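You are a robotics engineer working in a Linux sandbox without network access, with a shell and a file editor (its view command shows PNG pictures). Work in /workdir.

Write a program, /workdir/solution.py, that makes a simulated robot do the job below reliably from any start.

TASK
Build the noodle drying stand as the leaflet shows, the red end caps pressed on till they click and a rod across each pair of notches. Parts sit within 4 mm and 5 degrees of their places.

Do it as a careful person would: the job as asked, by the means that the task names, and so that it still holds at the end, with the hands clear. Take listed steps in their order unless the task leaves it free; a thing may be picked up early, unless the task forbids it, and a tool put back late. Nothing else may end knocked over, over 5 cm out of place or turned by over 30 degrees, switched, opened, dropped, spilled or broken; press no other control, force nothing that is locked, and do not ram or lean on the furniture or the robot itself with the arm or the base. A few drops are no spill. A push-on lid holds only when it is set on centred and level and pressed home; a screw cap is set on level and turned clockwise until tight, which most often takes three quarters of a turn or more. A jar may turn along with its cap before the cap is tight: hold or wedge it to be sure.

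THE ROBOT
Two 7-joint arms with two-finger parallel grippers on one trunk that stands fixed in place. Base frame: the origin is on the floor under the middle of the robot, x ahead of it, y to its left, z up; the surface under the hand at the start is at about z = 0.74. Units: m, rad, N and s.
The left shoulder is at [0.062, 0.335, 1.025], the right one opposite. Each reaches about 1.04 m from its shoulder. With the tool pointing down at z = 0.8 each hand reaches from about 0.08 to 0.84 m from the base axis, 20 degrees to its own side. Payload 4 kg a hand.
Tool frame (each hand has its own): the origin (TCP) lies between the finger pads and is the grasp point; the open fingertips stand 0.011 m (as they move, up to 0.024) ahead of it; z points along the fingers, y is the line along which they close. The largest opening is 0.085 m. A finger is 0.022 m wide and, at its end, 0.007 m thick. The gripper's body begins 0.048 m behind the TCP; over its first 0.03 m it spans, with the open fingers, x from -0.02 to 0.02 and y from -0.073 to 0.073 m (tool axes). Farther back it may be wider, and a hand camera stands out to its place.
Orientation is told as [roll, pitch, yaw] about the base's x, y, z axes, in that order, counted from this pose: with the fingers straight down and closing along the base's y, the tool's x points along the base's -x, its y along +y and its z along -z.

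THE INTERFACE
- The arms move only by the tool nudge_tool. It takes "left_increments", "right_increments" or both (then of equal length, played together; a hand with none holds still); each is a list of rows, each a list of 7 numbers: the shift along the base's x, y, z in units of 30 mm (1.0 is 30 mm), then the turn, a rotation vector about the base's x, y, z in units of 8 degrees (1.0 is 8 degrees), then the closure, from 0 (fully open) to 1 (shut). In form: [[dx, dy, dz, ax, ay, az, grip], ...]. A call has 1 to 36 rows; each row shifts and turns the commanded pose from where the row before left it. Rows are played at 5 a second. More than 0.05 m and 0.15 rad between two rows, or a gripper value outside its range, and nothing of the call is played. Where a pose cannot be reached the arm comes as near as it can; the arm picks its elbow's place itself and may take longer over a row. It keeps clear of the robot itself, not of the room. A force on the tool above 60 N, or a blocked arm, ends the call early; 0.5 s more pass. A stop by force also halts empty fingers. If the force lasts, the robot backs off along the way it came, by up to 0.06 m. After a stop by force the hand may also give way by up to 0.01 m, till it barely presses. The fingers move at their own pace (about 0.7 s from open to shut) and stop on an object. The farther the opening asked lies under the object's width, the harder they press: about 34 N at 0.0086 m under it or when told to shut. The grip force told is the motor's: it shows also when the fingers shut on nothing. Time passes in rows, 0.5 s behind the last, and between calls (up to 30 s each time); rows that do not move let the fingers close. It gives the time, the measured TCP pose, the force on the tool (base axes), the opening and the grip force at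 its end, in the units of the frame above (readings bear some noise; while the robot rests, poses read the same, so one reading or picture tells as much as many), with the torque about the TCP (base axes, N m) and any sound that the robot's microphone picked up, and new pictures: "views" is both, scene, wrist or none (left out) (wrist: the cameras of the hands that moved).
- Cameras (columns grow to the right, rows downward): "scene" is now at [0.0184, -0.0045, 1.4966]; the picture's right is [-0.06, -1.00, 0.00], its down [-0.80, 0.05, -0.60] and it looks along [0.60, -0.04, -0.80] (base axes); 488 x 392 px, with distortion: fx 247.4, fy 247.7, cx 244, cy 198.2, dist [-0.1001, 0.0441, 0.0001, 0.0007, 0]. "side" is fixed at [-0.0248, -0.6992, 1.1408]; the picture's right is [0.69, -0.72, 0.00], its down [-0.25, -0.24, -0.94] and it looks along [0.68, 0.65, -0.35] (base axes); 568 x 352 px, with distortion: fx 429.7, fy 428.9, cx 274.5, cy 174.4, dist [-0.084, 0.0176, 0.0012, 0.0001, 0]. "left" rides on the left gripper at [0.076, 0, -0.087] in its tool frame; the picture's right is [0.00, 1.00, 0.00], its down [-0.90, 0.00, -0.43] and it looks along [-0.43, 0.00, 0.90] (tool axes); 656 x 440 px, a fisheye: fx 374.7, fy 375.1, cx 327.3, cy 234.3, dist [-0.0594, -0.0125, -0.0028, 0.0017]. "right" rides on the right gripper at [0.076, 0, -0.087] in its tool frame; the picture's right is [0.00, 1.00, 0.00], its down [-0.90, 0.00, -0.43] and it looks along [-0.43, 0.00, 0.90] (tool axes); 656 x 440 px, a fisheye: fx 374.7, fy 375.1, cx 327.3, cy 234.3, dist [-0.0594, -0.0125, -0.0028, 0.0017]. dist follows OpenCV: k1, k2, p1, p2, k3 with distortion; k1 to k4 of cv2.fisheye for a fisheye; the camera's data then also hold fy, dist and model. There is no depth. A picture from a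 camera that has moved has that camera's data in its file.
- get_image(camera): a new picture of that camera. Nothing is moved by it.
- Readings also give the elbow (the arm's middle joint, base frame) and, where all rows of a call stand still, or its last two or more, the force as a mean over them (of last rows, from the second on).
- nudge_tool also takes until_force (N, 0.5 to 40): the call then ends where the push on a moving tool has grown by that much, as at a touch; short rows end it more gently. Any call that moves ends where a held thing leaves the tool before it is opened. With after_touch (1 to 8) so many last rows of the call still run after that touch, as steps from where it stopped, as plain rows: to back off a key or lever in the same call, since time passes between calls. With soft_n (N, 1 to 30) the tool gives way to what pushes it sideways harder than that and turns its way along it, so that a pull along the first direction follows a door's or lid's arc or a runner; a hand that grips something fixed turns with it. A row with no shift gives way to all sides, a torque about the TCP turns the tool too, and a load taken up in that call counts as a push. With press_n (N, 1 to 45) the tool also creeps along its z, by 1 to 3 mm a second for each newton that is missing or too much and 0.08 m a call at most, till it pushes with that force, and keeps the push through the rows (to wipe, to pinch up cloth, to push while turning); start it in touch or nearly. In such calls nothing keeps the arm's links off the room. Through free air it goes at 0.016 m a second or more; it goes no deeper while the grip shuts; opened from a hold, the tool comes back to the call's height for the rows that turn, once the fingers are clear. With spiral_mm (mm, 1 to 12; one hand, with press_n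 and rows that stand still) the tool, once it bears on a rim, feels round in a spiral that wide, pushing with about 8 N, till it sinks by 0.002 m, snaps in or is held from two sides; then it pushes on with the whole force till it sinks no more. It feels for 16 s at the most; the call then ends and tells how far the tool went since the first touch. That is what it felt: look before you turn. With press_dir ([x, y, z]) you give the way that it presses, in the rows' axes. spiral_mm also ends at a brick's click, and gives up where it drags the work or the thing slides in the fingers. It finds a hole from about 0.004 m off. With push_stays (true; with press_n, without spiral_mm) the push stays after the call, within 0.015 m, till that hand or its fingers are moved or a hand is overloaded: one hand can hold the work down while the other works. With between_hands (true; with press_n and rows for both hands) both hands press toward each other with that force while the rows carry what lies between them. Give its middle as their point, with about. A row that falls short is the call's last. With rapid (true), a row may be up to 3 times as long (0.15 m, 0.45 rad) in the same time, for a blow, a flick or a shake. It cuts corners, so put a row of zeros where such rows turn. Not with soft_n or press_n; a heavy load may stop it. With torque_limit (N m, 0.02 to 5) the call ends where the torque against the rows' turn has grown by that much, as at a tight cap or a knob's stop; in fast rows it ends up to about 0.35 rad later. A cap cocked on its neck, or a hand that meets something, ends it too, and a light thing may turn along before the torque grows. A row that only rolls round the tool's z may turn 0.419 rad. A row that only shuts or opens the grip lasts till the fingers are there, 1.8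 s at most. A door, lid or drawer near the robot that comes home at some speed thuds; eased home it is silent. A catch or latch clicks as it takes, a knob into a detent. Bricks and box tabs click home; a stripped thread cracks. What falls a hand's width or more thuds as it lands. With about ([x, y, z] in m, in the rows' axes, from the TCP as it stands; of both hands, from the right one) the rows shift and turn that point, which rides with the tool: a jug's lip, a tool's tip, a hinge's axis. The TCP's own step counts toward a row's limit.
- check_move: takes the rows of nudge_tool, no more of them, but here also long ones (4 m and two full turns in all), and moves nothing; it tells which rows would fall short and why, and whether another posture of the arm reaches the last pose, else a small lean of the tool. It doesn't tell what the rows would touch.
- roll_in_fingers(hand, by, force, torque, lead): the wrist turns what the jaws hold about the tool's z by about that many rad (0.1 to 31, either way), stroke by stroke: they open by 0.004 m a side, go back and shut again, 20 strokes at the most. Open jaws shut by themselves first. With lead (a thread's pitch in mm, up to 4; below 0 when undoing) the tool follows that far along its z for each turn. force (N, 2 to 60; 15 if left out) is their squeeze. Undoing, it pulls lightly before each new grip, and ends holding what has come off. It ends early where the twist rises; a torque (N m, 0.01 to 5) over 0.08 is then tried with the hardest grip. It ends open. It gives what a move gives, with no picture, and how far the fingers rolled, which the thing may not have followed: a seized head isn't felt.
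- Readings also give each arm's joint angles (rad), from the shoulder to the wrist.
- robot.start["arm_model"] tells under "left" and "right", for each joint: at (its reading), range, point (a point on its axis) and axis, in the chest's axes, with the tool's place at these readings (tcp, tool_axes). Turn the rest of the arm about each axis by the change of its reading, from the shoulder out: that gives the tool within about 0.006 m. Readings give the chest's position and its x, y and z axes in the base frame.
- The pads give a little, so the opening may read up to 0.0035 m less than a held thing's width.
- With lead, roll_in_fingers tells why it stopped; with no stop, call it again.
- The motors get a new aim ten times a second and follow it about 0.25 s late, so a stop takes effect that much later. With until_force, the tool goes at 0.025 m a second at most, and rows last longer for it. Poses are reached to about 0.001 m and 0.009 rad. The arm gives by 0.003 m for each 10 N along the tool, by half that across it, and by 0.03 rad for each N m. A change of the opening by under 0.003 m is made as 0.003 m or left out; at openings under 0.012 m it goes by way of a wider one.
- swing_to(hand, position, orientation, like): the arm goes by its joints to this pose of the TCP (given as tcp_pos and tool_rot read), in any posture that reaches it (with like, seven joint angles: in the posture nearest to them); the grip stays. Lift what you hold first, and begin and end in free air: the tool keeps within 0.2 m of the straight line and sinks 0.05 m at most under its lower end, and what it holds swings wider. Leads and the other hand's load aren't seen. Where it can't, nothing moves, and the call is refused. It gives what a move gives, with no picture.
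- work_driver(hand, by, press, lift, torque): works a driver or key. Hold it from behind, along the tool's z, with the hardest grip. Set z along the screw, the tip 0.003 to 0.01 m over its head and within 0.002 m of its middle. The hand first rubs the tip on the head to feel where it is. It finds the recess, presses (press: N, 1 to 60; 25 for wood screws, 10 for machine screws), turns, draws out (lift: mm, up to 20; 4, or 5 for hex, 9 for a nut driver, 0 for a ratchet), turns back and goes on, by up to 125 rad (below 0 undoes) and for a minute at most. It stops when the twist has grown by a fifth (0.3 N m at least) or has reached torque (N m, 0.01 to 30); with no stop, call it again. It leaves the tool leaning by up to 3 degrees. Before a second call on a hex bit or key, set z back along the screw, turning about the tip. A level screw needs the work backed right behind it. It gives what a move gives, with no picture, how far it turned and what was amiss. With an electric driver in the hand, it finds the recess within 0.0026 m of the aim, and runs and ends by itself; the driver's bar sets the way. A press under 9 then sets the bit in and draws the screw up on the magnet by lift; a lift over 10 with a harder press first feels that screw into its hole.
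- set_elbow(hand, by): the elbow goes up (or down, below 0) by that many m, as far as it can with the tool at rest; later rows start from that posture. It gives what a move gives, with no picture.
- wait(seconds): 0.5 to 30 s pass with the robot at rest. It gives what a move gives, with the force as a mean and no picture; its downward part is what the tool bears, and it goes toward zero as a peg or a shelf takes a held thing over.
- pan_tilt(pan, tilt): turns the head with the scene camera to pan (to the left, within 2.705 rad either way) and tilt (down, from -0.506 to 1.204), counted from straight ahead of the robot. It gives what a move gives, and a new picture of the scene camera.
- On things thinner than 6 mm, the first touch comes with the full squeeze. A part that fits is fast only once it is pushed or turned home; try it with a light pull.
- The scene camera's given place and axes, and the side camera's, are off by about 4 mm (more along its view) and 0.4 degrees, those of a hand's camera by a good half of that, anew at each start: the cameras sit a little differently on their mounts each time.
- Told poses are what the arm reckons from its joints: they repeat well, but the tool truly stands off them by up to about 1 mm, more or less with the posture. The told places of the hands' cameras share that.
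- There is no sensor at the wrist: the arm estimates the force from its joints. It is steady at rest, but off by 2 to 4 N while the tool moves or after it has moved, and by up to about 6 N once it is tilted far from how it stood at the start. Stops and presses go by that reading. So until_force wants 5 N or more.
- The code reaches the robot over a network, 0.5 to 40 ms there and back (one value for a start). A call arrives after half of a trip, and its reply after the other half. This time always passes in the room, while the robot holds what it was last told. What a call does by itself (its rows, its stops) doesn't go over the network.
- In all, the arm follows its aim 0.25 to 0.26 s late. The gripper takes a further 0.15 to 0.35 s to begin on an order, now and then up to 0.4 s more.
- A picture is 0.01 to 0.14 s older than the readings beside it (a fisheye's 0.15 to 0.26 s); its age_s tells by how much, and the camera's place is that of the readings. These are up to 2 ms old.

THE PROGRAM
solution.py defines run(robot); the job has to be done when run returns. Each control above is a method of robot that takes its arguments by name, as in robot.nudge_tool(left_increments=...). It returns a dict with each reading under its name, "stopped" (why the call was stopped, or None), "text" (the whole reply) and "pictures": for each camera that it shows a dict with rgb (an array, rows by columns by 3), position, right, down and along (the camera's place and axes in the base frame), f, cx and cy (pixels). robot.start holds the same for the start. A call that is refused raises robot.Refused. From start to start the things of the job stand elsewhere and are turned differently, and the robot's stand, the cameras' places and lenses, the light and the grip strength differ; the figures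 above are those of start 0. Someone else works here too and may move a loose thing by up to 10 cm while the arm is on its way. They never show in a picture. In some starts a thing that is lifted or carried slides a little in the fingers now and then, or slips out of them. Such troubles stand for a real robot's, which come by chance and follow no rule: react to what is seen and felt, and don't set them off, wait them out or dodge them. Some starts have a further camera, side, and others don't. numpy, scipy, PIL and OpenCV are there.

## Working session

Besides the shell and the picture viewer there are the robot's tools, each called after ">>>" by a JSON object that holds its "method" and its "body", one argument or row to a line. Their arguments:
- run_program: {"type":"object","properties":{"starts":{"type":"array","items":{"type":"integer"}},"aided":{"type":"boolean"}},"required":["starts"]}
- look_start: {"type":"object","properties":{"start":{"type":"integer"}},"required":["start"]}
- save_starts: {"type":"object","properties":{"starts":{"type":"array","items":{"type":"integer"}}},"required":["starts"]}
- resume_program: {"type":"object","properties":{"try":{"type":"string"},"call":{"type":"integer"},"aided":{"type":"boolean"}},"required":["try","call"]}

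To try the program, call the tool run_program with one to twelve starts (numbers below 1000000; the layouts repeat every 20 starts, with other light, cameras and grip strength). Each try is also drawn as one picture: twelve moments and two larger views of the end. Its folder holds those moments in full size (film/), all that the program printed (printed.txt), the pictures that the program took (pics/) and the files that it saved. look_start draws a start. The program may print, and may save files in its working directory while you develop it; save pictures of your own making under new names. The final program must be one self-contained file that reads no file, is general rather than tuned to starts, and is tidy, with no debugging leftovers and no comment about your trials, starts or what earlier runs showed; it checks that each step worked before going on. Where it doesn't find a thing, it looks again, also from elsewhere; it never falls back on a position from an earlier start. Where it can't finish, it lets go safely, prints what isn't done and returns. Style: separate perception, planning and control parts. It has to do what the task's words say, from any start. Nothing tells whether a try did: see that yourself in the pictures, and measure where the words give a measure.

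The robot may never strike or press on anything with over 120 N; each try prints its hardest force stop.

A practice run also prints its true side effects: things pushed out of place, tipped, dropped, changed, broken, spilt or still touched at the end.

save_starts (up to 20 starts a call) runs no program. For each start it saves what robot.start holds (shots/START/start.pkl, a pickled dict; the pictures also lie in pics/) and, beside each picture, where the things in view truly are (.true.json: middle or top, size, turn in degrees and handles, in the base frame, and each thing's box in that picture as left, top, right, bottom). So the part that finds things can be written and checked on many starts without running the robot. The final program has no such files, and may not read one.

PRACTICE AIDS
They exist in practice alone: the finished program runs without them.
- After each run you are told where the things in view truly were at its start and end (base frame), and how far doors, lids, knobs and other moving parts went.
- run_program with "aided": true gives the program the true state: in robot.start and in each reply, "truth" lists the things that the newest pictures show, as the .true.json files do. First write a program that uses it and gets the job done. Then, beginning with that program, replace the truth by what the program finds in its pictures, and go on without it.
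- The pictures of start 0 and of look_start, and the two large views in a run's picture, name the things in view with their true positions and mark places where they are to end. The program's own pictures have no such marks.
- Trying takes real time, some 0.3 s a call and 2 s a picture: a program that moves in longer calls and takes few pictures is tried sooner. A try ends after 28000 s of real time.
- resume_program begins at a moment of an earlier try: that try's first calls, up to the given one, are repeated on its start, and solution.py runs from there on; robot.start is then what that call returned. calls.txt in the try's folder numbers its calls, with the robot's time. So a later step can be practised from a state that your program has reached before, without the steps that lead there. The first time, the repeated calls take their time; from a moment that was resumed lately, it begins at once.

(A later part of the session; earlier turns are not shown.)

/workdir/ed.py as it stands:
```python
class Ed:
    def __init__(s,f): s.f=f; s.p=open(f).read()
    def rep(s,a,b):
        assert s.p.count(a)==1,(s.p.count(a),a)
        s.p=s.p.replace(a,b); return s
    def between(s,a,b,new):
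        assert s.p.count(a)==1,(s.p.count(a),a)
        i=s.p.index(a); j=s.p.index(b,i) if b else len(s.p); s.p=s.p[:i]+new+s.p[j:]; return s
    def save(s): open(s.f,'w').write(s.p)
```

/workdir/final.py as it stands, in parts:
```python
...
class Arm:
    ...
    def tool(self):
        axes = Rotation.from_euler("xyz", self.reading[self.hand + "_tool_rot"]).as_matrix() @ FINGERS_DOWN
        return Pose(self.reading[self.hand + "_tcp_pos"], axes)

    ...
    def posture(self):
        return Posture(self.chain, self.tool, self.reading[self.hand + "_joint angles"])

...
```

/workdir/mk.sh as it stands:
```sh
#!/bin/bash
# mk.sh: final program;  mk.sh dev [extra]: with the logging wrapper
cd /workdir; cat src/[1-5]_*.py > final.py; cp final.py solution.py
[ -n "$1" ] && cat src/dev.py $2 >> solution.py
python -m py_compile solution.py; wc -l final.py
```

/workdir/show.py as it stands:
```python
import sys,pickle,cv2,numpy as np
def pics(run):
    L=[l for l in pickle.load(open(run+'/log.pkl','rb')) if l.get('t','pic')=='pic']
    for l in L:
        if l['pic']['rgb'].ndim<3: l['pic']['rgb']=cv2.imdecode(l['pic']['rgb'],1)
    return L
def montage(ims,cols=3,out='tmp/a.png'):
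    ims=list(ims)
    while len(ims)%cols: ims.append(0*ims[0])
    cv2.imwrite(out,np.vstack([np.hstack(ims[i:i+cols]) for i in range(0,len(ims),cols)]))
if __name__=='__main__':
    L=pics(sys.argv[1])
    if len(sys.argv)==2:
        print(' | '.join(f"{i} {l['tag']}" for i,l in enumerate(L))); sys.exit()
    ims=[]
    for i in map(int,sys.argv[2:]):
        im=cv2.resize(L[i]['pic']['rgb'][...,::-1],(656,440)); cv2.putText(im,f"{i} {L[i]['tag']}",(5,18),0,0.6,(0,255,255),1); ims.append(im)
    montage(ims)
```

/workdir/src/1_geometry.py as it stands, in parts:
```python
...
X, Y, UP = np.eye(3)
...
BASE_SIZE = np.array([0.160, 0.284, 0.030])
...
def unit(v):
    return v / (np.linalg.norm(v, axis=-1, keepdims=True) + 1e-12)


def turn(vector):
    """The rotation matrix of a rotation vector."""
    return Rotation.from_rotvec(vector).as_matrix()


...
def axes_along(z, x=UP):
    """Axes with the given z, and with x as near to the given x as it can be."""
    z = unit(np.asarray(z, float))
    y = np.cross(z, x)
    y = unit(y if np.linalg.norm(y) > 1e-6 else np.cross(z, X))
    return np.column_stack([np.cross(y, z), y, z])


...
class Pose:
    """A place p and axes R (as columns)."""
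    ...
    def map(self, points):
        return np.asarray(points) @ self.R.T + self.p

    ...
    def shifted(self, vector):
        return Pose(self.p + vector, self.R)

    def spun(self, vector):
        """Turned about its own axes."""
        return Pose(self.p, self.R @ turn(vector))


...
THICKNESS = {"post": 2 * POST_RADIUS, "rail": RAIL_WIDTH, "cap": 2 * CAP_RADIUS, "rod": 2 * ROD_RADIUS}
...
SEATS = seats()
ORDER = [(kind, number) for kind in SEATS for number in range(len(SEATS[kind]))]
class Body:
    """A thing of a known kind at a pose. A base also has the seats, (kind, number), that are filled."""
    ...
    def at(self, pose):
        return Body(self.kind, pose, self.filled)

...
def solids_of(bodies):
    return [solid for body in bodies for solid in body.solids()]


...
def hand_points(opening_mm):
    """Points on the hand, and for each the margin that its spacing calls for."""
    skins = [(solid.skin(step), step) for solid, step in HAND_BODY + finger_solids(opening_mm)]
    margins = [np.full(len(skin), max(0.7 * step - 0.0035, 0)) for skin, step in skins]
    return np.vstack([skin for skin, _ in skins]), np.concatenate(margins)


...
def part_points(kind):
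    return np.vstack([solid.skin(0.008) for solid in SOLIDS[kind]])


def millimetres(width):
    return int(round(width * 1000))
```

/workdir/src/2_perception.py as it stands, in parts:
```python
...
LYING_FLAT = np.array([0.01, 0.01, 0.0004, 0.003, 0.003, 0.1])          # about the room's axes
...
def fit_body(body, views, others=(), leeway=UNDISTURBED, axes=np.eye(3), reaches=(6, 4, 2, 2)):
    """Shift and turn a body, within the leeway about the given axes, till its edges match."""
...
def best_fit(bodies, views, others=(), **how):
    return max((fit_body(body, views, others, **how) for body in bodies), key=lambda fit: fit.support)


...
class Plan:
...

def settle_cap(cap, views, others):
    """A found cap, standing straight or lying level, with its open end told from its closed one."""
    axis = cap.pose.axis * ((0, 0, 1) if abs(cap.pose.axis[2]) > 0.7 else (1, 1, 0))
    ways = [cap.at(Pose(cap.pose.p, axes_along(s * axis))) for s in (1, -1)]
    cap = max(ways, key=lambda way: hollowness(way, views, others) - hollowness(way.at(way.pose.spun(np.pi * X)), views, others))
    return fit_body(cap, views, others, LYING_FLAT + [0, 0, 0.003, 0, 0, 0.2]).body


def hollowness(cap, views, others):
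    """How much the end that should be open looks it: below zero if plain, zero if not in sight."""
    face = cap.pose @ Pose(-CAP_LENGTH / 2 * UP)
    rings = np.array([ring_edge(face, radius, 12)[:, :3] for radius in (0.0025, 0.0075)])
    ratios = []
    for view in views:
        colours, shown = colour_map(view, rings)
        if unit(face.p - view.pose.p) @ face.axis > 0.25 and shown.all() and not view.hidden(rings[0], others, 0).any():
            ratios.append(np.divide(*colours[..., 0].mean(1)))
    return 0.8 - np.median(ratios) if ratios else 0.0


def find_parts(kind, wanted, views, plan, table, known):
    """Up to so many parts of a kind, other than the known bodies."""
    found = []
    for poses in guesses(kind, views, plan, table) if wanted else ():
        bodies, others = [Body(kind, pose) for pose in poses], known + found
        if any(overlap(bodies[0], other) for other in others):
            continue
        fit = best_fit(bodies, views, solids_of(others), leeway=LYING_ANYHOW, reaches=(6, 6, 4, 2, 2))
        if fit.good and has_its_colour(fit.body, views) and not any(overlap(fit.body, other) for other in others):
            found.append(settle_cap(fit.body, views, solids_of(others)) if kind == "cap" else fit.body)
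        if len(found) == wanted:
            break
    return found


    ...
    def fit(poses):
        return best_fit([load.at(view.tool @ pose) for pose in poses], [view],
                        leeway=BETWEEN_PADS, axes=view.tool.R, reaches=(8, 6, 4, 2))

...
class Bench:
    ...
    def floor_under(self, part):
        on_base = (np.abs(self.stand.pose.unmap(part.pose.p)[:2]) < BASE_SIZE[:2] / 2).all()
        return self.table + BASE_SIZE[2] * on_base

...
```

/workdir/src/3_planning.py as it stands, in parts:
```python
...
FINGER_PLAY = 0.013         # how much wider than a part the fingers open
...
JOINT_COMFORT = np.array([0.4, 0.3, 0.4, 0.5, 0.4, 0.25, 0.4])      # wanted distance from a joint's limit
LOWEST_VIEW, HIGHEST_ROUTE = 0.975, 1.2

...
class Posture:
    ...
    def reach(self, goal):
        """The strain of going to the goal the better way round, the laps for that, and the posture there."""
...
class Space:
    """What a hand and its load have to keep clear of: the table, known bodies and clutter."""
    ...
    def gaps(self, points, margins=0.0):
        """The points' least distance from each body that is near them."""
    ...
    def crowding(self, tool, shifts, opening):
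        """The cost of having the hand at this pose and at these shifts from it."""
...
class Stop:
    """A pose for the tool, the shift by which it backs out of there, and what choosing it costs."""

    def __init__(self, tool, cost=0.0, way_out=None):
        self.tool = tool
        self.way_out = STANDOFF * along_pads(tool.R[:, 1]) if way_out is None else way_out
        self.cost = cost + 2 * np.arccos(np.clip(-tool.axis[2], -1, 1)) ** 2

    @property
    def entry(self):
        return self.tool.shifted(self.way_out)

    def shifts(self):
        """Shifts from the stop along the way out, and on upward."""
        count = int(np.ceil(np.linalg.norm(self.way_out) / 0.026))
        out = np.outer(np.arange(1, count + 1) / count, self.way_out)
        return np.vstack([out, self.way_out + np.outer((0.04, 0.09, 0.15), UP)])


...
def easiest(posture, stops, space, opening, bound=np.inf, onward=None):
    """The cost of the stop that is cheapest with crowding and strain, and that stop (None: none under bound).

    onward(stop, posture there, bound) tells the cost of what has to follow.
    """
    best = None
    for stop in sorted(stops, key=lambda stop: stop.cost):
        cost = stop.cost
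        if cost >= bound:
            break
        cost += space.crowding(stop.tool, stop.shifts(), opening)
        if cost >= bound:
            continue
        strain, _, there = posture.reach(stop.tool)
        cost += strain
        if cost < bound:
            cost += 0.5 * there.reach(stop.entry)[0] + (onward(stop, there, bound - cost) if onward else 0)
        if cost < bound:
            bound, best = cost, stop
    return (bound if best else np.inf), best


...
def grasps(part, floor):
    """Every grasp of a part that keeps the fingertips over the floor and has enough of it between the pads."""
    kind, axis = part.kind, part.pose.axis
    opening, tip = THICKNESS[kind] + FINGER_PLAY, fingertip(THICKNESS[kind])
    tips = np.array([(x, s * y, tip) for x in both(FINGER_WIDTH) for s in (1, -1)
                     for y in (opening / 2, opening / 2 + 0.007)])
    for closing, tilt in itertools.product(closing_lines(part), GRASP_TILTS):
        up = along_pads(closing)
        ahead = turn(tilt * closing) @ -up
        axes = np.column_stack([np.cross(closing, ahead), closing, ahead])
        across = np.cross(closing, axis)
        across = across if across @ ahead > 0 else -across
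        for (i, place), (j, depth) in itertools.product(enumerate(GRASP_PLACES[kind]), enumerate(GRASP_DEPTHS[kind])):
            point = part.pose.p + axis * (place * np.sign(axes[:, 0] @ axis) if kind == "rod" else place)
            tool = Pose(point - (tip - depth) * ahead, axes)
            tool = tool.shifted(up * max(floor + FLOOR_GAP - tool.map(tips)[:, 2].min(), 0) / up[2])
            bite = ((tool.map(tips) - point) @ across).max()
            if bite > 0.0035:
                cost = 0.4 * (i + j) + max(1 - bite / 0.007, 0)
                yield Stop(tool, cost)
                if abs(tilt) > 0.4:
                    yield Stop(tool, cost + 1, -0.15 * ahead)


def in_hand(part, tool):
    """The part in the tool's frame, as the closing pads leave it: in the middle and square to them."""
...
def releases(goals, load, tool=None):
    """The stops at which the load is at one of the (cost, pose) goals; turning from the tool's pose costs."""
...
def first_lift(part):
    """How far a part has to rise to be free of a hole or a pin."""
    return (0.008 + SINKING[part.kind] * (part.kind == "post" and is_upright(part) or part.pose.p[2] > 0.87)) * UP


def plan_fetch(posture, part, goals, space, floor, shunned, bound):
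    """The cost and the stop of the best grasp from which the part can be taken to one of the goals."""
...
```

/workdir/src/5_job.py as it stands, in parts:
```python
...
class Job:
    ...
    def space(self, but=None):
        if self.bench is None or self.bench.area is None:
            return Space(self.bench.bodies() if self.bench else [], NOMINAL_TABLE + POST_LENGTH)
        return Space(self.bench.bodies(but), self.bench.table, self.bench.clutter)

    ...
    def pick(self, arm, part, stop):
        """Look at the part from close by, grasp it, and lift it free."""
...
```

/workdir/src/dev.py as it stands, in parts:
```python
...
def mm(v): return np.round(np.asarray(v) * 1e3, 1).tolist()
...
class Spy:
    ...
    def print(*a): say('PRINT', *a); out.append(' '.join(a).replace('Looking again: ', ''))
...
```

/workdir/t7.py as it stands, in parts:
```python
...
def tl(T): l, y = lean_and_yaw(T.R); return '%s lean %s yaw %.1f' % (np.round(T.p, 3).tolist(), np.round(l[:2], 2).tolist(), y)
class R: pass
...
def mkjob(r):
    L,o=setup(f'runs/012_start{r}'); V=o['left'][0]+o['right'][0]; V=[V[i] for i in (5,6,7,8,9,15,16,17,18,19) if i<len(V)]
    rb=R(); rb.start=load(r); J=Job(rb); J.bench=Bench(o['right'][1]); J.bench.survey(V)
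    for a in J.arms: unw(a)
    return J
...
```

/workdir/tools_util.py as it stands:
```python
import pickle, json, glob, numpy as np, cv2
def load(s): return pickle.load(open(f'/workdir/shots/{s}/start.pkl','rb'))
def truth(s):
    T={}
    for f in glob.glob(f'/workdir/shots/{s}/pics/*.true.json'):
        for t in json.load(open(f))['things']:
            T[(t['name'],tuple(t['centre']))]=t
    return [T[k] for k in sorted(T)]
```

```bash
cd /workdir; python - <<'EOF'
from ed import Ed
e=Ed('src/2_perception.py')
e.between('def settle_cap','def hollowness','''def settle(part, views, others, table):
    """A found part, put straight where it very nearly stands or lies flat, and a cap the right way round."""
    kind, pose = part.kind, part.pose
    leeway = {"cap": 0.7, "post": 0.04}.get(kind, 0.03)
    upright = np.hypot(*pose.axis[:2]) < leeway
    if not upright and abs(pose.axis[2]) > 1.03 * leeway:
        return part
    axis = unit(pose.axis * ((0, 0, 1) if upright else (1, 1, 0)))
    ways = [axes_along(axis) @ turn(quarter * np.pi / 2 * UP) for quarter in range(4)]
    axes = max(ways, key=lambda R: R[:, 0] @ pose.R[:, 0])
    if kind == "rail" and axes[:, 0] @ pose.R[:, 0] < 0.97:
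        return part
    half = np.ptp(part_points(kind) @ axes[2]) / 2
    heights = table + half + np.array([0, BASE_SIZE[2]])
    z = next((z for z in heights if abs(z - pose.p[2]) < 0.004), pose.p[2])
    part = part.at(Pose((*pose.p[:2], z), axes))
    if kind == "cap":
        flipped = part.at(part.pose.spun(np.pi * X))
        part = flipped if hollowness(flipped, views, others) > hollowness(part, views, others) else part
    return fit_body(part, views, others, LYING_FLAT * (1, 1, 0.1, 0.01, 0.01, 2)).body


''')
e.rep('''settle_cap(fit.body, views, solids_of(others)) if kind == "cap" else fit.body''','settle(fit.body, views, solids_of(others), table)')
e.save()
Ed('src/3_planning.py').rep("cost = 0.4 * (i + j) + max","cost = 0.4 * (i + j + (tilt != 0)) + max").save()
EOF
cat > t8.py <<'EOF'
import sys; a=sys.argv[1:]; sys.argv=sys.argv[:1]; exec(open('t7.py').read())
J=mkjob(int(a[0])); k=a[1]; J.bench.stand=Body('base',J.bench.stand.pose,[s for s in ORDER[:ORDER.index((k,int(a[2])))]])
J.bench.loose=[p for p in J.bench.loose if list(SEATS).index(p.kind)>=list(SEATS).index(k)]
for part in [p for p in J.bench.loose if p.kind==k][-int(a[3]):]:
  print(np.round(part.pose.p,3),np.round(part.pose.axis,2),J.bench.table); sp=J.space(part); S=sorted(grasps(part,J.bench.table),key=lambda s:s.cost); o=THICKNESS[k]+FINGER_PLAY
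  for s in S[:6]:
    print(tl(s.tool),'c%.1f'%s.cost,'crowd %.1f'%sp.crowding(s.tool,s.shifts(),o),[round(A.posture.reach(s.tool)[0],1) for A in J.arms],'itself',mm(Space([part],0).gaps(s.tool.map(hand_points(millimetres(o))[0]),hand_points(millimetres(o))[1]).min()),'load',mm(sp.gaps(part.pose.map(part_points(k))+first_lift(part)).min()))
EOF
echo "mm=lambda v:np.round(np.asarray(v)*1e3,1).tolist()" >> pt.py; python t8.py 6 rail 1 2;  python t8.py 8 rod 5 1
```

```text
[ 0.247 -0.19   0.749] [-0.04  1.   -0.  ] 0.7393262921050242
[0.247, -0.19, 0.767] lean [-0.0, 0.0] yaw -1.5 c0.1 crowd 0.0 [np.float64(0.4), inf] itself 6.5 load inf
[0.247, -0.19, 0.767] lean [-0.0, 0.0] yaw 1.6 c0.1 crowd 0.0 [np.float64(0.0), inf] itself 6.5 load inf
[0.247, -0.194, 0.767] lean [0.25, 0.01] yaw -1.5 c0.5 crowd 0.0 [np.float64(1.3), inf] itself 6.5 load inf
[0.247, -0.186, 0.767] lean [-0.25, -0.01] yaw -1.5 c0.5 crowd 0.0 [np.float64(0.2), np.float64(1.8)] itself 6.5 load inf
[0.247, -0.186, 0.767] lean [-0.25, -0.01] yaw 1.6 c0.5 crowd 0.0 [np.float64(0.0), np.float64(1.7)] itself 6.5 load inf
[0.247, -0.194, 0.767] lean [0.25, 0.01] yaw 1.6 c0.5 crowd 0.0 [np.float64(0.0), inf] itself 6.5 load inf
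[ 0.315 -0.157  0.749] [-0.03  1.   -0.  ] 0.7393262921050242
[0.315, -0.157, 0.767] lean [-0.0, 0.0] yaw 1.6 c0.1 crowd 0.9 [np.float64(0.0), np.float64(1.2)] itself 6.5 load 19.8
[0.315, -0.157, 0.767] lean [-0.0, 0.0] yaw -1.5 c0.1 crowd 0.6 [np.float64(0.2), np.float64(1.1)] itself 6.5 load 19.8
[0.315, -0.153, 0.767] lean [-0.25, -0.01] yaw 1.6 c0.5 crowd 1.9 [np.float64(0.0), np.float64(0.5)] itself 6.5 load 19.8
[0.315, -0.162, 0.767] lean [0.25, 0.01] yaw 1.6 c0.5 crowd inf [np.float64(0.0), np.float64(2.0)] itself 6.5 load 19.8
[0.315, -0.162, 0.767] lean [0.25, 0.01] yaw -1.5 c0.5 crowd 2.1 [np.float64(0.6), np.float64(2.0)] itself 6.5 load 19.8
[0.315, -0.153, 0.767] lean [-0.25, -0.01] yaw -1.5 c0.5 crowd 1.9 [np.float64(0.2), np.float64(0.4)] itself 6.5 load 19.8
[0.456 0.257 0.745] [0.96 0.28 0.  ] 0.7394781032482746
[0.467, 0.26, 0.765] lean [0.0, -0.0] yaw -2.9 c0.4 crowd 0.0 [np.float64(0.1), np.float64(0.2)] itself 6.5 load inf
[0.444, 0.254, 0.765] lean [0.0, -0.0] yaw 0.3 c0.4 crowd 0.0 [np.float64(0.1), np.float64(0.1)] itself 6.5 load inf
[0.477, 0.263, 0.765] lean [0.0, -0.0] yaw -2.9 c0.8 crowd 0.0 [np.float64(0.1), np.float64(0.7)] itself 6.5 load inf
[0.467, 0.26, 0.765] lean [0.0, -0.0] yaw -2.9 c0.8 crowd 0.0 [np.float64(0.1), np.float64(0.2)] itself 6.5 load inf
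[0.444, 0.254, 0.765] lean [0.0, -0.0] yaw 0.3 c0.8 crowd 0.0 [np.float64(0.1), np.float64(0.1)] itself 6.5 load inf
[0.435, 0.251, 0.765] lean [0.0, -0.0] yaw 0.3 c0.8 crowd 4.7 [np.float64(0.1), np.float64(0.1)] itself 6.5 load inf
```

```bash
cd /workdir; python - <<'EOF'
from ed import Ed
e=Ed('src/5_job.py')
e.between("        bound, choice = 25.0, None","    def pick(",'''        pairs = [(arm, part) for arm in self.arms for part in self.bench.loose if part.kind == kind]
        pairs.sort(key=lambda pair: np.linalg.norm(pair[1].pose.p - pair[0].home.p))
        choice = None
        for bound in (1.5, 4.0, 25.0):
            for arm, part in pairs:
                change = 0.7 * (arm is not self.active)
                cost, stop = plan_fetch(arm.posture, part, goals_for(part), self.space(part),
                                        self.bench.floor_under(part), self.shunned, bound - change)
                if stop:
                    bound, choice = cost + change - 0.3, (arm, part, stop)
            if choice:
                break
        return choice

''').save()
EOF
python t7.py 8 6 2 | grep -v "^post" | cut -c1-150
```

```text
8 [0, 0, 0, 0] () [-0.8  0.5 -0.6  1.1  0.3  1.6  1.8]
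rail r 0.1s [0.407, -0.156, 0.767] lean [0.0, -0.0] yaw -1.5 c0.1+0.2 -> [0.595, -0.168, 0.922] lean [-0.0, 0.0] yaw -1.6 top 0.99 s0.0 0.0s
rail r 0.1s [0.34, -0.132, 0.767] lean [-0.25, 0.01] yaw -1.6 c0.5+0.0 -> [0.475, -0.164, 0.922] lean [-0.25, 0.0] yaw -1.6 top 0.98 s0.0 0.0s
cap r 0.9s [0.555, -0.374, 0.767] lean [0.0, -0.0] yaw 2.1 c0.0+0.0 -> [0.595, -0.046, 0.942] lean [-0.0, 0.0] yaw 1.6 top 0.99 s0.0 0.1s
cap r 0.6s [0.435, -0.363, 0.767] lean [0.0, 0.0] yaw 1.6 c0.0+0.2 -> [0.475, -0.046, 0.942] lean [-0.0, 0.0] yaw 1.6 top 0.99 s0.0 0.1s
cap r 0.3s [0.623, -0.374, 0.767] lean [-0.0, -0.0] yaw 1.0 c0.0+0.0 -> [0.595, -0.29, 0.943] lean [-0.0, 0.0] yaw 1.6 top 0.99 s0.0 0.1s
cap r 2.9s [0.385, -0.34, 0.767] lean [0.22, 0.13] yaw 2.1 c0.5+0.0 -> [0.475, -0.294, 0.943] lean [0.25, 0.0] yaw 1.6 top 0.98 s0.0 0.1sTraceback (most recent call last):
  File "/workdir/t7.py", line 25, in <module>
    t=time.time(); rel=J.plan_release(a,seat,False); J.travel(a,rel.tool.shifted((SINKING[seat[0]]+HOVER)*UP))
                       ~~~~~~~~~~~~~~^^^^^^^^^^^^^^
  File "<string>", line 1618, in plan_release
Mishap: the rod cannot be brought to its seat as it is held
```

```bash
cd /workdir; cat > t9.py <<'EOF'
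import sys
try: exec(open('t7.py').read())
except Mishap:
    print(a.hand,tl(stop.tool),np.round(a.posture.joints,2),tl(a.tool),mm(a.load.pose.p))
    for s in sorted(releases(goals,a.load),key=lambda s:s.cost)[:6]:
        pts,mg=hand_points(25); print(tl(s.tool),J.space().crowding(s.tool,s.shifts(),0.025),mm(J.space().gaps(s.tool.map(pts),mg).min()),a.posture.reach(s.tool)[:2])
EOF
python t9.py 8 | tail -7
```

```text
right [0.444, 0.254, 0.765] lean [0.0, -0.0] yaw 0.3 [ 1.28  1.77 -0.77 -0.9   0.74  2.    2.78] [0.444, 0.254, 0.788] lean [0.0, -0.0] yaw 0.3 [-12.0, -0.0, 19.7]
[0.547, -0.258, 0.933] lean [-0.0, 0.0] yaw 3.1 0.0 17.4 (inf, 0)
[0.523, -0.258, 0.933] lean [-0.0, 0.0] yaw -0.0 0.0 17.4 (inf, 0)
[0.547, -0.263, 0.932] lean [0.26, 0.0] yaw 3.1 0.0 15.6 (inf, 0)
[0.523, -0.263, 0.932] lean [0.26, 0.0] yaw -0.0 0.0 15.6 (inf, 0)
[0.547, -0.253, 0.932] lean [-0.27, 0.0] yaw 3.1 0.0 22.6 (inf, 0)
[0.523, -0.253, 0.932] lean [-0.27, 0.0] yaw -0.0 0.0 22.6 (inf, 0)
```

```bash
cd /workdir; python - <<'EOF'
from ed import Ed
Ed('src/5_job.py').rep("change = 0.7 * (arm is not self.active)","change = 0.7 * (arm is not self.active) + 6 * max(-arm.side * part.pose.p[1] - 0.05, 0)").save()
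e=Ed('src/3_planning.py')
e.rep("cost += 0.5 * there.reach(stop.entry)[0] + (onward","cost += 0.5 * there.reach(stop.overhead)[0] + (onward")
e.rep('''    def shifts(self):''','''    @property
    def overhead(self):
        """The entry, raised to where a load passes over the stand."""
        return self.entry.shifted(max(OVER_THE_STAND - self.entry.p[2], 0) * UP)

    def shifts(self):''')
e.rep("LOWEST_VIEW, HIGHEST_ROUTE = 0.975, 1.2","LOWEST_VIEW, OVER_THE_STAND, HIGHEST_ROUTE = 0.975, 0.99, 1.2")
e.save()
EOF
python t9.py 8 6 2 | grep -v "^post" | cut -c1-150 | awk 'NR>7' | sed 's/lean//g; s/yaw//g'
```

```text
rod l 4.0s [0.444, 0.254, 0.765]  [0.0, -0.0]  0.3 c0.4+0.0 -> [0.523, -0.253, 0.932]  [-0.27, 0.0]  -0.0 top 0.98 s0.9 0.1s
rod l 7.4s [0.469, 0.176, 0.771]  [0.25, 0.0]  0.0 c0.1+1.4 -> [0.523, -0.214, 0.927]  [-0.53, 0.0]  -0.0 top 0.99 s0.0 0.1s
rod l 1.1s [0.47, 0.151, 0.772]  [-0.5, -0.0]  0.0 c0.8+0.1 -> [0.523, -0.181, 0.931]  [-0.27, 0.0]  -0.0 top 0.99 s0.0 0.1s
rod l 5.0s [0.47, 0.106, 0.776]  [0.0, -0.0]  0.0 c0.7+1.1 -> [0.523, -0.145, 0.931]  [-0.27, 0.0]  -0.0 top 0.98 s0.0 0.1s
rod l 1.0s [0.461, 0.077, 0.772]  [-0.5, -0.01]  0.0 c0.6+0.2 -> [0.523, -0.11, 0.929]  [-0.27, 0.0]  -0.0 top 0.99 s0.0 0.1s
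rod l 0.4s [0.471, 0.038, 0.773]  [-0.25, -0.0]  0.0 c0.1+0.0 -> [0.523, -0.07, 0.926]  [-0.53, 0.0]  -0.0 top 0.99 s0.0 0.1s
6 [0, 0, 0, 0] () [-0.8  0.5 -0.6  1.1  0.3  1.6  1.8]
rail r 0.9s [0.246, -0.181, 0.767]  [-0.5, -0.02]  -1.5 c0.9+0.0 -> [0.494, -0.126, 0.922]  [-0.5, 0.02]  -1.6 top 0.99 s0.2 0.0s
('rail', 1) NONE
2 [0, 0, 0, 0] () [-0.8  0.5 -0.6  1.1  0.3  1.6  1.8]
rail r 0.5s [0.452, -0.014, 0.766]  [0.25, 0.01]  1.6 c0.5+0.0 -> [0.689, -0.002, 0.922]  [0.25, 0.0]  1.6 top 0.98 s0.5 0.0s
('rail', 1) NONE
```

```bash
cd /workdir; cat > t9.py <<'EOF'
import sys
exec(open('t7.py').read())
k=seat[0]; o=THICKNESS[k]+FINGER_PLAY; print([np.round(A.posture.joints,1) for A in J.arms])
for part in [p for p in J.bench.loose if p.kind==k]:
  print(np.round(part.pose.p,3),np.round(part.pose.R,2).tolist()); sp=J.space(part); S=sorted(grasps(part,J.bench.table),key=lambda s:s.cost)
  for s in S[:3]:
    print(tl(s.tool),'c%.1f'%s.cost,'crowd %.1f'%sp.crowding(s.tool,s.shifts(),o),[float(round(A.posture.reach(s.tool)[0],1)) for A in J.arms],np.round(in_hand(part,s.tool).pose.R,1).tolist())
    for q in releases(goals,in_hand(part,s.tool)): print('   ',tl(q.tool),sp.crowding(q.tool,q.shifts(),o))
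EOF
python t9.py 2 | tail -9
```

```text
post r 0.4s [0.653, -0.286, 0.884] lean [0.0, 0.0] yaw -2.6 c0.0+0.0 -> [0.687, -0.12, 0.89] lean [-0.0, 0.01] yaw -2.6 top 0.94 s0.0 0.1s
post r 0.3s [0.708, -0.286, 0.884] lean [-0.0, -0.0] yaw -2.6 c0.0+0.0 -> [0.567, -0.118, 0.891] lean [-0.0, 0.01] yaw -2.6 top 0.94 s0.0 0.1s
rail r 0.4s [0.452, -0.014, 0.766] lean [0.25, 0.01] yaw 1.6 c0.5+0.0 -> [0.689, -0.002, 0.922] lean [0.25, 0.0] yaw 1.6 top 0.98 s0.5 0.0s
('rail', 1) NONE
[array([-0.8,  0.5, -0.6,  1.1,  0.3,  1.6,  1.8]), array([ 0.4,  1.1,  0.3,  0.4, -0.5,  1.6, -1.9])]
[0.508 0.01  0.749] [[-0.0, -1.0, -0.08], [-0.0, -0.08, 1.0], [-1.0, 0.0, -0.0]]
[0.508, 0.01, 0.767] lean [-0.0, 0.0] yaw 1.6 c0.1 crowd 0.4 [0.0, 0.0] [[0.0, 0.0, -1.0], [-0.0, 1.0, -0.0], [1.0, 0.0, 0.0]]
[0.508, 0.01, 0.767] lean [-0.0, 0.0] yaw -1.5 c0.1 crowd 0.4 [0.2, 0.2] [[-0.0, 0.0, 1.0], [0.0, -1.0, 0.0], [1.0, 0.0, 0.0]]
[0.507, 0.015, 0.766] lean [-0.25, -0.02] yaw 1.6 c0.5 crowd 3.5 [0.0, 0.0] [[-0.2, 0.0, -1.0], [0.0, 1.0, -0.0], [1.0, -0.0, -0.2]]
```

```bash
cd /workdir; python - <<'EOF'
from ed import Ed
e=Ed('src/2_perception.py')
e.rep('''    return max((fit_body(body, views, others, **how) for body in bodies), key=lambda fit: fit.support)''','''    """The fit that explains the most edges and claims the fewest that are not there."""
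    fits = (fit_body(body, views, others, **how) for body in bodies)
    return max(fits, key=lambda fit: (fit.support - 0.5) * fit.count)''')
e.save()
EOF
python t7.py 6 2 11 15 | grep -E "^rail|NONE|^[0-9]" | cut -c1-150 | sed 's/lean//g; s/yaw//g'; ./mk.sh dev
```

```text
6 [0, 0, 0, 0] () [-0.8  0.5 -0.6  1.1  0.3  1.6  1.8]
rail r 0.6s [0.314, -0.121, 0.767]  [-0.0, 0.0]  -1.5 c0.5+0.2 -> [0.494, -0.098, 0.922]  [-0.0, -0.0]  -1.6 top 0.99 s0.3 0.0s
rail r 0.5s [0.245, -0.145, 0.767]  [-0.5, -0.02]  -1.5 c1.3+0.0 -> [0.375, -0.086, 0.922]  [-0.5, 0.02]  -1.6 top 0.99 s0.0 0.0s
2 [0, 0, 0, 0] () [-0.8  0.5 -0.6  1.1  0.3  1.6  1.8]
rail r 0.4s [0.452, -0.014, 0.766]  [0.25, 0.01]  1.6 c0.5+0.0 -> [0.689, -0.002, 0.922]  [0.25, 0.0]  1.6 top 0.98 s0.5 0.0s
('rail', 1) NONE
11 [0, 0, 0, 0] () [-0.8  0.5 -0.6  1.1  0.3  1.6  1.8]
rail r 0.1s [0.399, 0.045, 0.766]  [0.0, -0.0]  -1.6 c0.1+0.0 -> [0.598, 0.062, 0.922]  [-0.0, -0.0]  -1.6 top 0.98 s0.1 0.0s
rail r 0.1s [0.345, 0.048, 0.766]  [0.0, 0.0]  -1.6 c0.1+0.0 -> [0.478, 0.069, 0.921]  [-0.0, -0.0]  -1.6 top 0.98 s0.0 0.0s
15 [0, 0, 0, 0] () [-0.8  0.5 -0.6  1.1  0.3  1.6  1.8]
rail r 0.1s [0.301, -0.07, 0.767]  [-0.0, 0.0]  -1.5 c0.1+0.0 -> [0.541, -0.136, 0.922]  [-0.0, -0.01]  -1.5 top 0.99 s0.1 0.0s
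rail r 0.4s [0.353, -0.231, 0.767]  [-0.25, -0.0]  -1.6 c0.9+1.4 -> [0.42, -0.098, 0.921]  [-0.25, -0.01]  -1.5 top 0.98 s0.2 0.0s
1775 final.py
```

```bash
cd /workdir && ls && wc -l src/* && cat mk.sh && cat src/1_geometry.py
```

```text
__pycache__
camlib.py
ed.py
exp1.py
exp2.py
exp3.py
exp4.py
exp5.py
exp6.py
exp7.py
final.py
ik_test.py
jl.py
lib0.py
m1.py
m2.py
m3.py
m4.py
mk.sh
pics
pt.py
runs
shots
show.py
solution.py
src
start0
t1.py
t2.py
t3.py
t4.py
t5.py
t6.py
t7.py
t8.py
t9.py
tmp
tools_util.py
up.py
  283 src/1_geometry.py
  669 src/2_perception.py
  346 src/3_planning.py
  116 src/4_control.py
  361 src/5_job.py
   81 src/dev.py
   71 src/probe_ctl.py
 1927 total
#!/bin/bash
# mk.sh: final program;  mk.sh dev [extra]: with the logging wrapper
cd /workdir; cat src/[1-5]_*.py > final.py; cp final.py solution.py
[ -n "$1" ] && cat src/dev.py $2 >> solution.py
python -m py_compile solution.py; wc -l final.py
"""Build the noodle drying stand: posts, rails, clicked caps, rods.

The file has five parts: geometry, perception, planning, control and the job.
Units are m, rad and N; poses are in the robot's base frame unless told otherwise.
"""
import functools
import itertools

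import cv2
import numpy as np
from scipy.spatial import Delaunay, cKDTree
from scipy.spatial.transform import Rotation

# =============================================================================
# Geometry: poses, solids and the shapes of the kit and of the hand
# =============================================================================

X, Y, UP = np.eye(3)
FINGERS_DOWN = np.diag([-1.0, 1.0, -1.0])
SIDE = {"left": 1, "right": -1}
FULL_OPENING = 0.085
NOMINAL_TABLE = 0.74

BASE_SIZE = np.array([0.160, 0.284, 0.030])
HOLE_X, HOLE_Y, HOLE_RADIUS, HOLE_DEPTH = 0.060, 0.122, 0.0082, 0.025
POST_LENGTH, POST_RADIUS, PIN_LENGTH, PIN_RADIUS = 0.183, 0.008, 0.033, 0.005
RAIL_LENGTH, RAIL_WIDTH, RAIL_HEIGHT = 0.276, 0.022, 0.020
NOTCHES = np.arange(-2.5, 3) * 0.036
NOTCH_WIDTH, NOTCH_DEPTH = 0.014, 0.008
CAP_LENGTH, CAP_RADIUS, CAP_ROUNDING = 0.022, 0.011, 0.004
ROD_LENGTH, ROD_RADIUS = 0.190, 0.006
LEAFLET_WIDTH, LEAFLET_HEIGHT, LEAFLET_LEAN = 0.420, 0.297, 0.436


def unit(v):
    return v / (np.linalg.norm(v, axis=-1, keepdims=True) + 1e-12)


def turn(vector):
    """The rotation matrix of a rotation vector."""
    return Rotation.from_rotvec(vector).as_matrix()


def turn_vector(matrix):
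    return Rotation.from_matrix(matrix).as_rotvec()


def wrap(angle):
    return (angle + np.pi) % (2 * np.pi) - np.pi


def heading(angle):
    return np.array([np.cos(angle), np.sin(angle), 0.0])


def axes_along(z, x=UP):
    """Axes with the given z, and with x as near to the given x as it can be."""
    z = unit(np.asarray(z, float))
    y = np.cross(z, x)
    y = unit(y if np.linalg.norm(y) > 1e-6 else np.cross(z, X))
    return np.column_stack([np.cross(y, z), y, z])


def tool_axes(lean, yaw):
    """Fingers down, turned about the vertical by yaw, then leant by a level rotation vector."""
    return turn(lean) @ turn(yaw * UP) @ FINGERS_DOWN


def lean_and_yaw(axes):
    """The inverse of tool_axes."""
    hinge = np.cross(-UP, axes[:, 2])
    lean = unit(hinge) * np.arctan2(np.linalg.norm(hinge), -axes[2, 2])
    level = turn(-lean) @ axes @ FINGERS_DOWN
    return lean, np.arctan2(level[1, 0], level[0, 0])


class Pose:
    """A place p and axes R (as columns)."""

    def __init__(self, p=(0, 0, 0), R=np.eye(3)):
        self.p, self.R = np.array(p, float), np.array(R, float)

    def __matmul__(self, other):
        return Pose(self.map(other.p), self.R @ other.R)

    @property
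    def axis(self):
        return self.R[:, 2]

    def inverse(self):
        return Pose(-self.p @ self.R, self.R.T)

    def map(self, points):
        return np.asarray(points) @ self.R.T + self.p

    def unmap(self, points):
        return (np.asarray(points) - self.p) @ self.R

    def shifted(self, vector):
        return Pose(self.p + vector, self.R)

    def spun(self, vector):
        """Turned about its own axes."""
        return Pose(self.p, self.R @ turn(vector))


class Solid:
    """A box, or a cylinder along its z, given by its half sizes."""

    def __init__(self, pose, half, is_round=False):
        self.pose, self.half, self.is_round = pose, np.array(half, float), is_round

    def placed(self, pose):
        return Solid(pose @ self.pose, self.half, self.is_round)

    def distance(self, points):
        """Signed distance from each point to the surface."""
        q = self.pose.unmap(points)
        if self.is_round:
            parts = [np.hypot(q[:, 0], q[:, 1]) - self.half[0], np.abs(q[:, 2]) - self.half[2]]
        else:
            parts = [np.abs(q[:, i]) - self.half[i] for i in range(3)]
        outside = np.sqrt(sum(np.maximum(d, 0) ** 2 for d in parts))
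        return outside + np.minimum(functools.reduce(np.maximum, parts), 0)

    def hides(self, eye, points, margin=0.0):
        """Whether the solid, grown by margin, lies between the eye and each point."""
        start = self.pose.unmap(eye)
        ray = self.pose.unmap(points) - start + 1e-12
        half = self.half + margin
        low, high = (-half - start) / ray, (half - start) / ray
        enter, leave = np.minimum(low, high), np.maximum(low, high)
        if self.is_round:
            a, b = ray[:, 0] ** 2 + ray[:, 1] ** 2, ray[:, :2] @ start[:2]
            root = np.sqrt(np.maximum(b * b - a * (start[:2] @ start[:2] - half[0] ** 2), 0))
            enter[:, 0], leave[:, 0] = (-b - root) / a, (-b + root) / a
        return np.maximum(enter.max(1), 0) < np.minimum(leave.min(1), 1)

    def skin(self, step):
        """Points on the surface, about step apart."""
        ticks = [np.linspace(-h, h, int(np.ceil(2 * h / step)) + 1) for h in self.half]
        grid = np.stack(np.meshgrid(*ticks, indexing="ij"), -1).reshape(-1, 3)
        grid = grid[(np.abs(grid) > self.half - 1e-9).any(1)]
        if self.is_round:
            radial = grid[:, :2]
            grid[:, :2] = unit(radial) * np.abs(radial).max(1, keepdims=True)
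        return self.pose.map(grid)


def box(xs, ys, zs):
    bounds = np.sort([xs, ys, zs], axis=1)
    return Solid(Pose(bounds.mean(1)), np.diff(bounds)[:, 0] / 2)


def cylinder(radius, z0, z1):
    return Solid(Pose((0, 0, (z0 + z1) / 2)), (radius, radius, (z1 - z0) / 2), True)


def both(size):
    return -size / 2, size / 2


def rail_teeth():
    """The stretches along a rail that are not cut by a notch."""
    cuts = np.add.outer(NOTCHES, both(NOTCH_WIDTH)).ravel()
    return np.r_[-RAIL_LENGTH / 2, cuts, RAIL_LENGTH / 2].reshape(-1, 2)


SHOULDER = POST_LENGTH / 2 - PIN_LENGTH
NOTCH_FLOOR = RAIL_HEIGHT / 2 - NOTCH_DEPTH

# A part's z runs along its length, towards a post's pin and a cap's closed end.
# A rail's notches open towards its x. The leaflet stands on its origin and leans to its x.
SOLIDS = {
    "base": [box(*map(both, BASE_SIZE))],
    "post": [cylinder(POST_RADIUS, -POST_LENGTH / 2, SHOULDER),
             cylinder(PIN_RADIUS, SHOULDER, POST_LENGTH / 2)],
    "rail": [box((-RAIL_HEIGHT / 2, NOTCH_FLOOR), both(RAIL_WIDTH), both(RAIL_LENGTH))]
    + [box(both(RAIL_HEIGHT), both(RAIL_WIDTH), tooth) for tooth in rail_teeth()],
    "cap": [cylinder(CAP_RADIUS, *both(CAP_LENGTH))],
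    "rod": [cylinder(ROD_RADIUS, *both(ROD_LENGTH))],
    "leaflet": [box((0, 0.003), both(LEAFLET_WIDTH), (0, LEAFLET_HEIGHT))
                .placed(Pose(R=turn(LEAFLET_LEAN * Y)))],
}
THICKNESS = {"post": 2 * POST_RADIUS, "rail": RAIL_WIDTH, "cap": 2 * CAP_RADIUS, "rod": 2 * ROD_RADIUS}
LENGTH = {"post": POST_LENGTH, "rail": RAIL_LENGTH, "cap": CAP_LENGTH, "rod": ROD_LENGTH}


def seats():
    """Where each part belongs, in the base's own frame, in the leaflet's order."""
    foot = BASE_SIZE[2] / 2 - HOLE_DEPTH
    rail = foot + POST_LENGTH - PIN_LENGTH + RAIL_HEIGHT / 2
    corners = [(x, y) for y in (HOLE_Y, -HOLE_Y) for x in (HOLE_X, -HOLE_X)]
    return {
        "post": [Pose((x, y, foot + POST_LENGTH / 2)) for x, y in corners],
        "rail": [Pose((x, 0, rail), axes_along(Y)) for x in (HOLE_X, -HOLE_X)],
        "cap": [Pose((x, y, rail + (RAIL_HEIGHT + CAP_LENGTH) / 2)) for x, y in corners],
        "rod": [Pose((0, y, rail + NOTCH_FLOOR + ROD_RADIUS), axes_along(X)) for y in NOTCHES],
    }


SEATS = seats()
ORDER = [(kind, number) for kind in SEATS for number in range(len(SEATS[kind]))]


class Body:
    """A thing of a known kind at a pose. A base also has the seats, (kind, number), that are filled."""

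    def __init__(self, kind, pose, filled=()):
        self.kind, self.pose, self.filled = kind, pose, tuple(filled)

    def at(self, pose):
        return Body(self.kind, pose, self.filled)

    def without(self, seat):
        return Body(self.kind, self.pose, [other for other in self.filled if other != seat])

    def including(self, seat):
        return Body(self.kind, self.pose, self.without(seat).filled + (seat,))

    def seated(self, seat):
        """The part that belongs in a seat of this base."""
        return Body(seat[0], self.pose @ SEATS[seat[0]][seat[1]])

    def pieces(self):
        return [Body(self.kind, self.pose)] + [self.seated(seat) for seat in self.filled]

    def solids(self):
        return [solid.placed(piece.pose) for piece in self.pieces() for solid in SOLIDS[piece.kind]]

    def distance(self, points):
        return np.min([solid.distance(points) for solid in self.solids()], axis=0)


def solids_of(bodies):
    return [solid for body in bodies for solid in body.solids()]


# The hand in its tool frame, as (solid, spacing of its test points).
HAND_BODY = [
    (box(both(0.060), both(0.084), (-0.100, -0.046)), 0.010),
    (cylinder(0.040, -0.250, -0.100), 0.016),
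    (cylinder(0.050, -0.360, -0.250), 0.024),
    (box((0.030, 0.097), both(0.040), (-0.115, -0.082)), 0.010),
    (box((0.030, 0.075), both(0.094), (-0.170, -0.115)), 0.014),
    (box((-0.060, -0.030), both(0.030), (-0.118, -0.082)), 0.012),
]
FINGER_WIDTH = 0.022
CAMERA_PLACE, CAMERA_AIM = np.array([0.076, 0, -0.087]), np.array([-0.34, 0, 0.94])


def fingertip(opening):
    """How far ahead of the TCP the fingers end."""
    return 0.024 - 0.013 * (opening / FULL_OPENING) ** 3


def finger_solids(opening_mm):
    gap, tip = opening_mm / 2000, fingertip(opening_mm / 1000)
    return [solid for s in (1, -1) for solid in (
        (box(both(FINGER_WIDTH), (s * gap, s * (gap + 0.007)), (tip - 0.006, tip)), 0.004),
        (box(both(FINGER_WIDTH), (s * gap, s * (gap + 0.013)), (tip - 0.036, tip - 0.006)), 0.005),
        (box(both(0.040), (s * gap, s * (gap + 0.032)), (tip - 0.054, tip - 0.036)), 0.007),
        (box(both(0.040), (s * max(gap, 0.014), s * (gap + 0.040)), (-0.050, tip - 0.054)), 0.008),
        (box(both(0.040), (s * 0.040, s * max(0.068, gap + 0.032)), (-0.095, -0.050)), 0.010),
    )]


@functools.lru_cache(None)
def hand_points(opening_mm):
    """Points on the hand, and for each the margin that its spacing calls for."""
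    skins = [(solid.skin(step), step) for solid, step in HAND_BODY + finger_solids(opening_mm)]
    margins = [np.full(len(skin), max(0.7 * step - 0.0035, 0)) for skin, step in skins]
    return np.vstack([skin for skin, _ in skins]), np.concatenate(margins)


@functools.lru_cache(None)
def part_points(kind):
    return np.vstack([solid.skin(0.008) for solid in SOLIDS[kind]])


def millimetres(width):
    return int(round(width * 1000))
```

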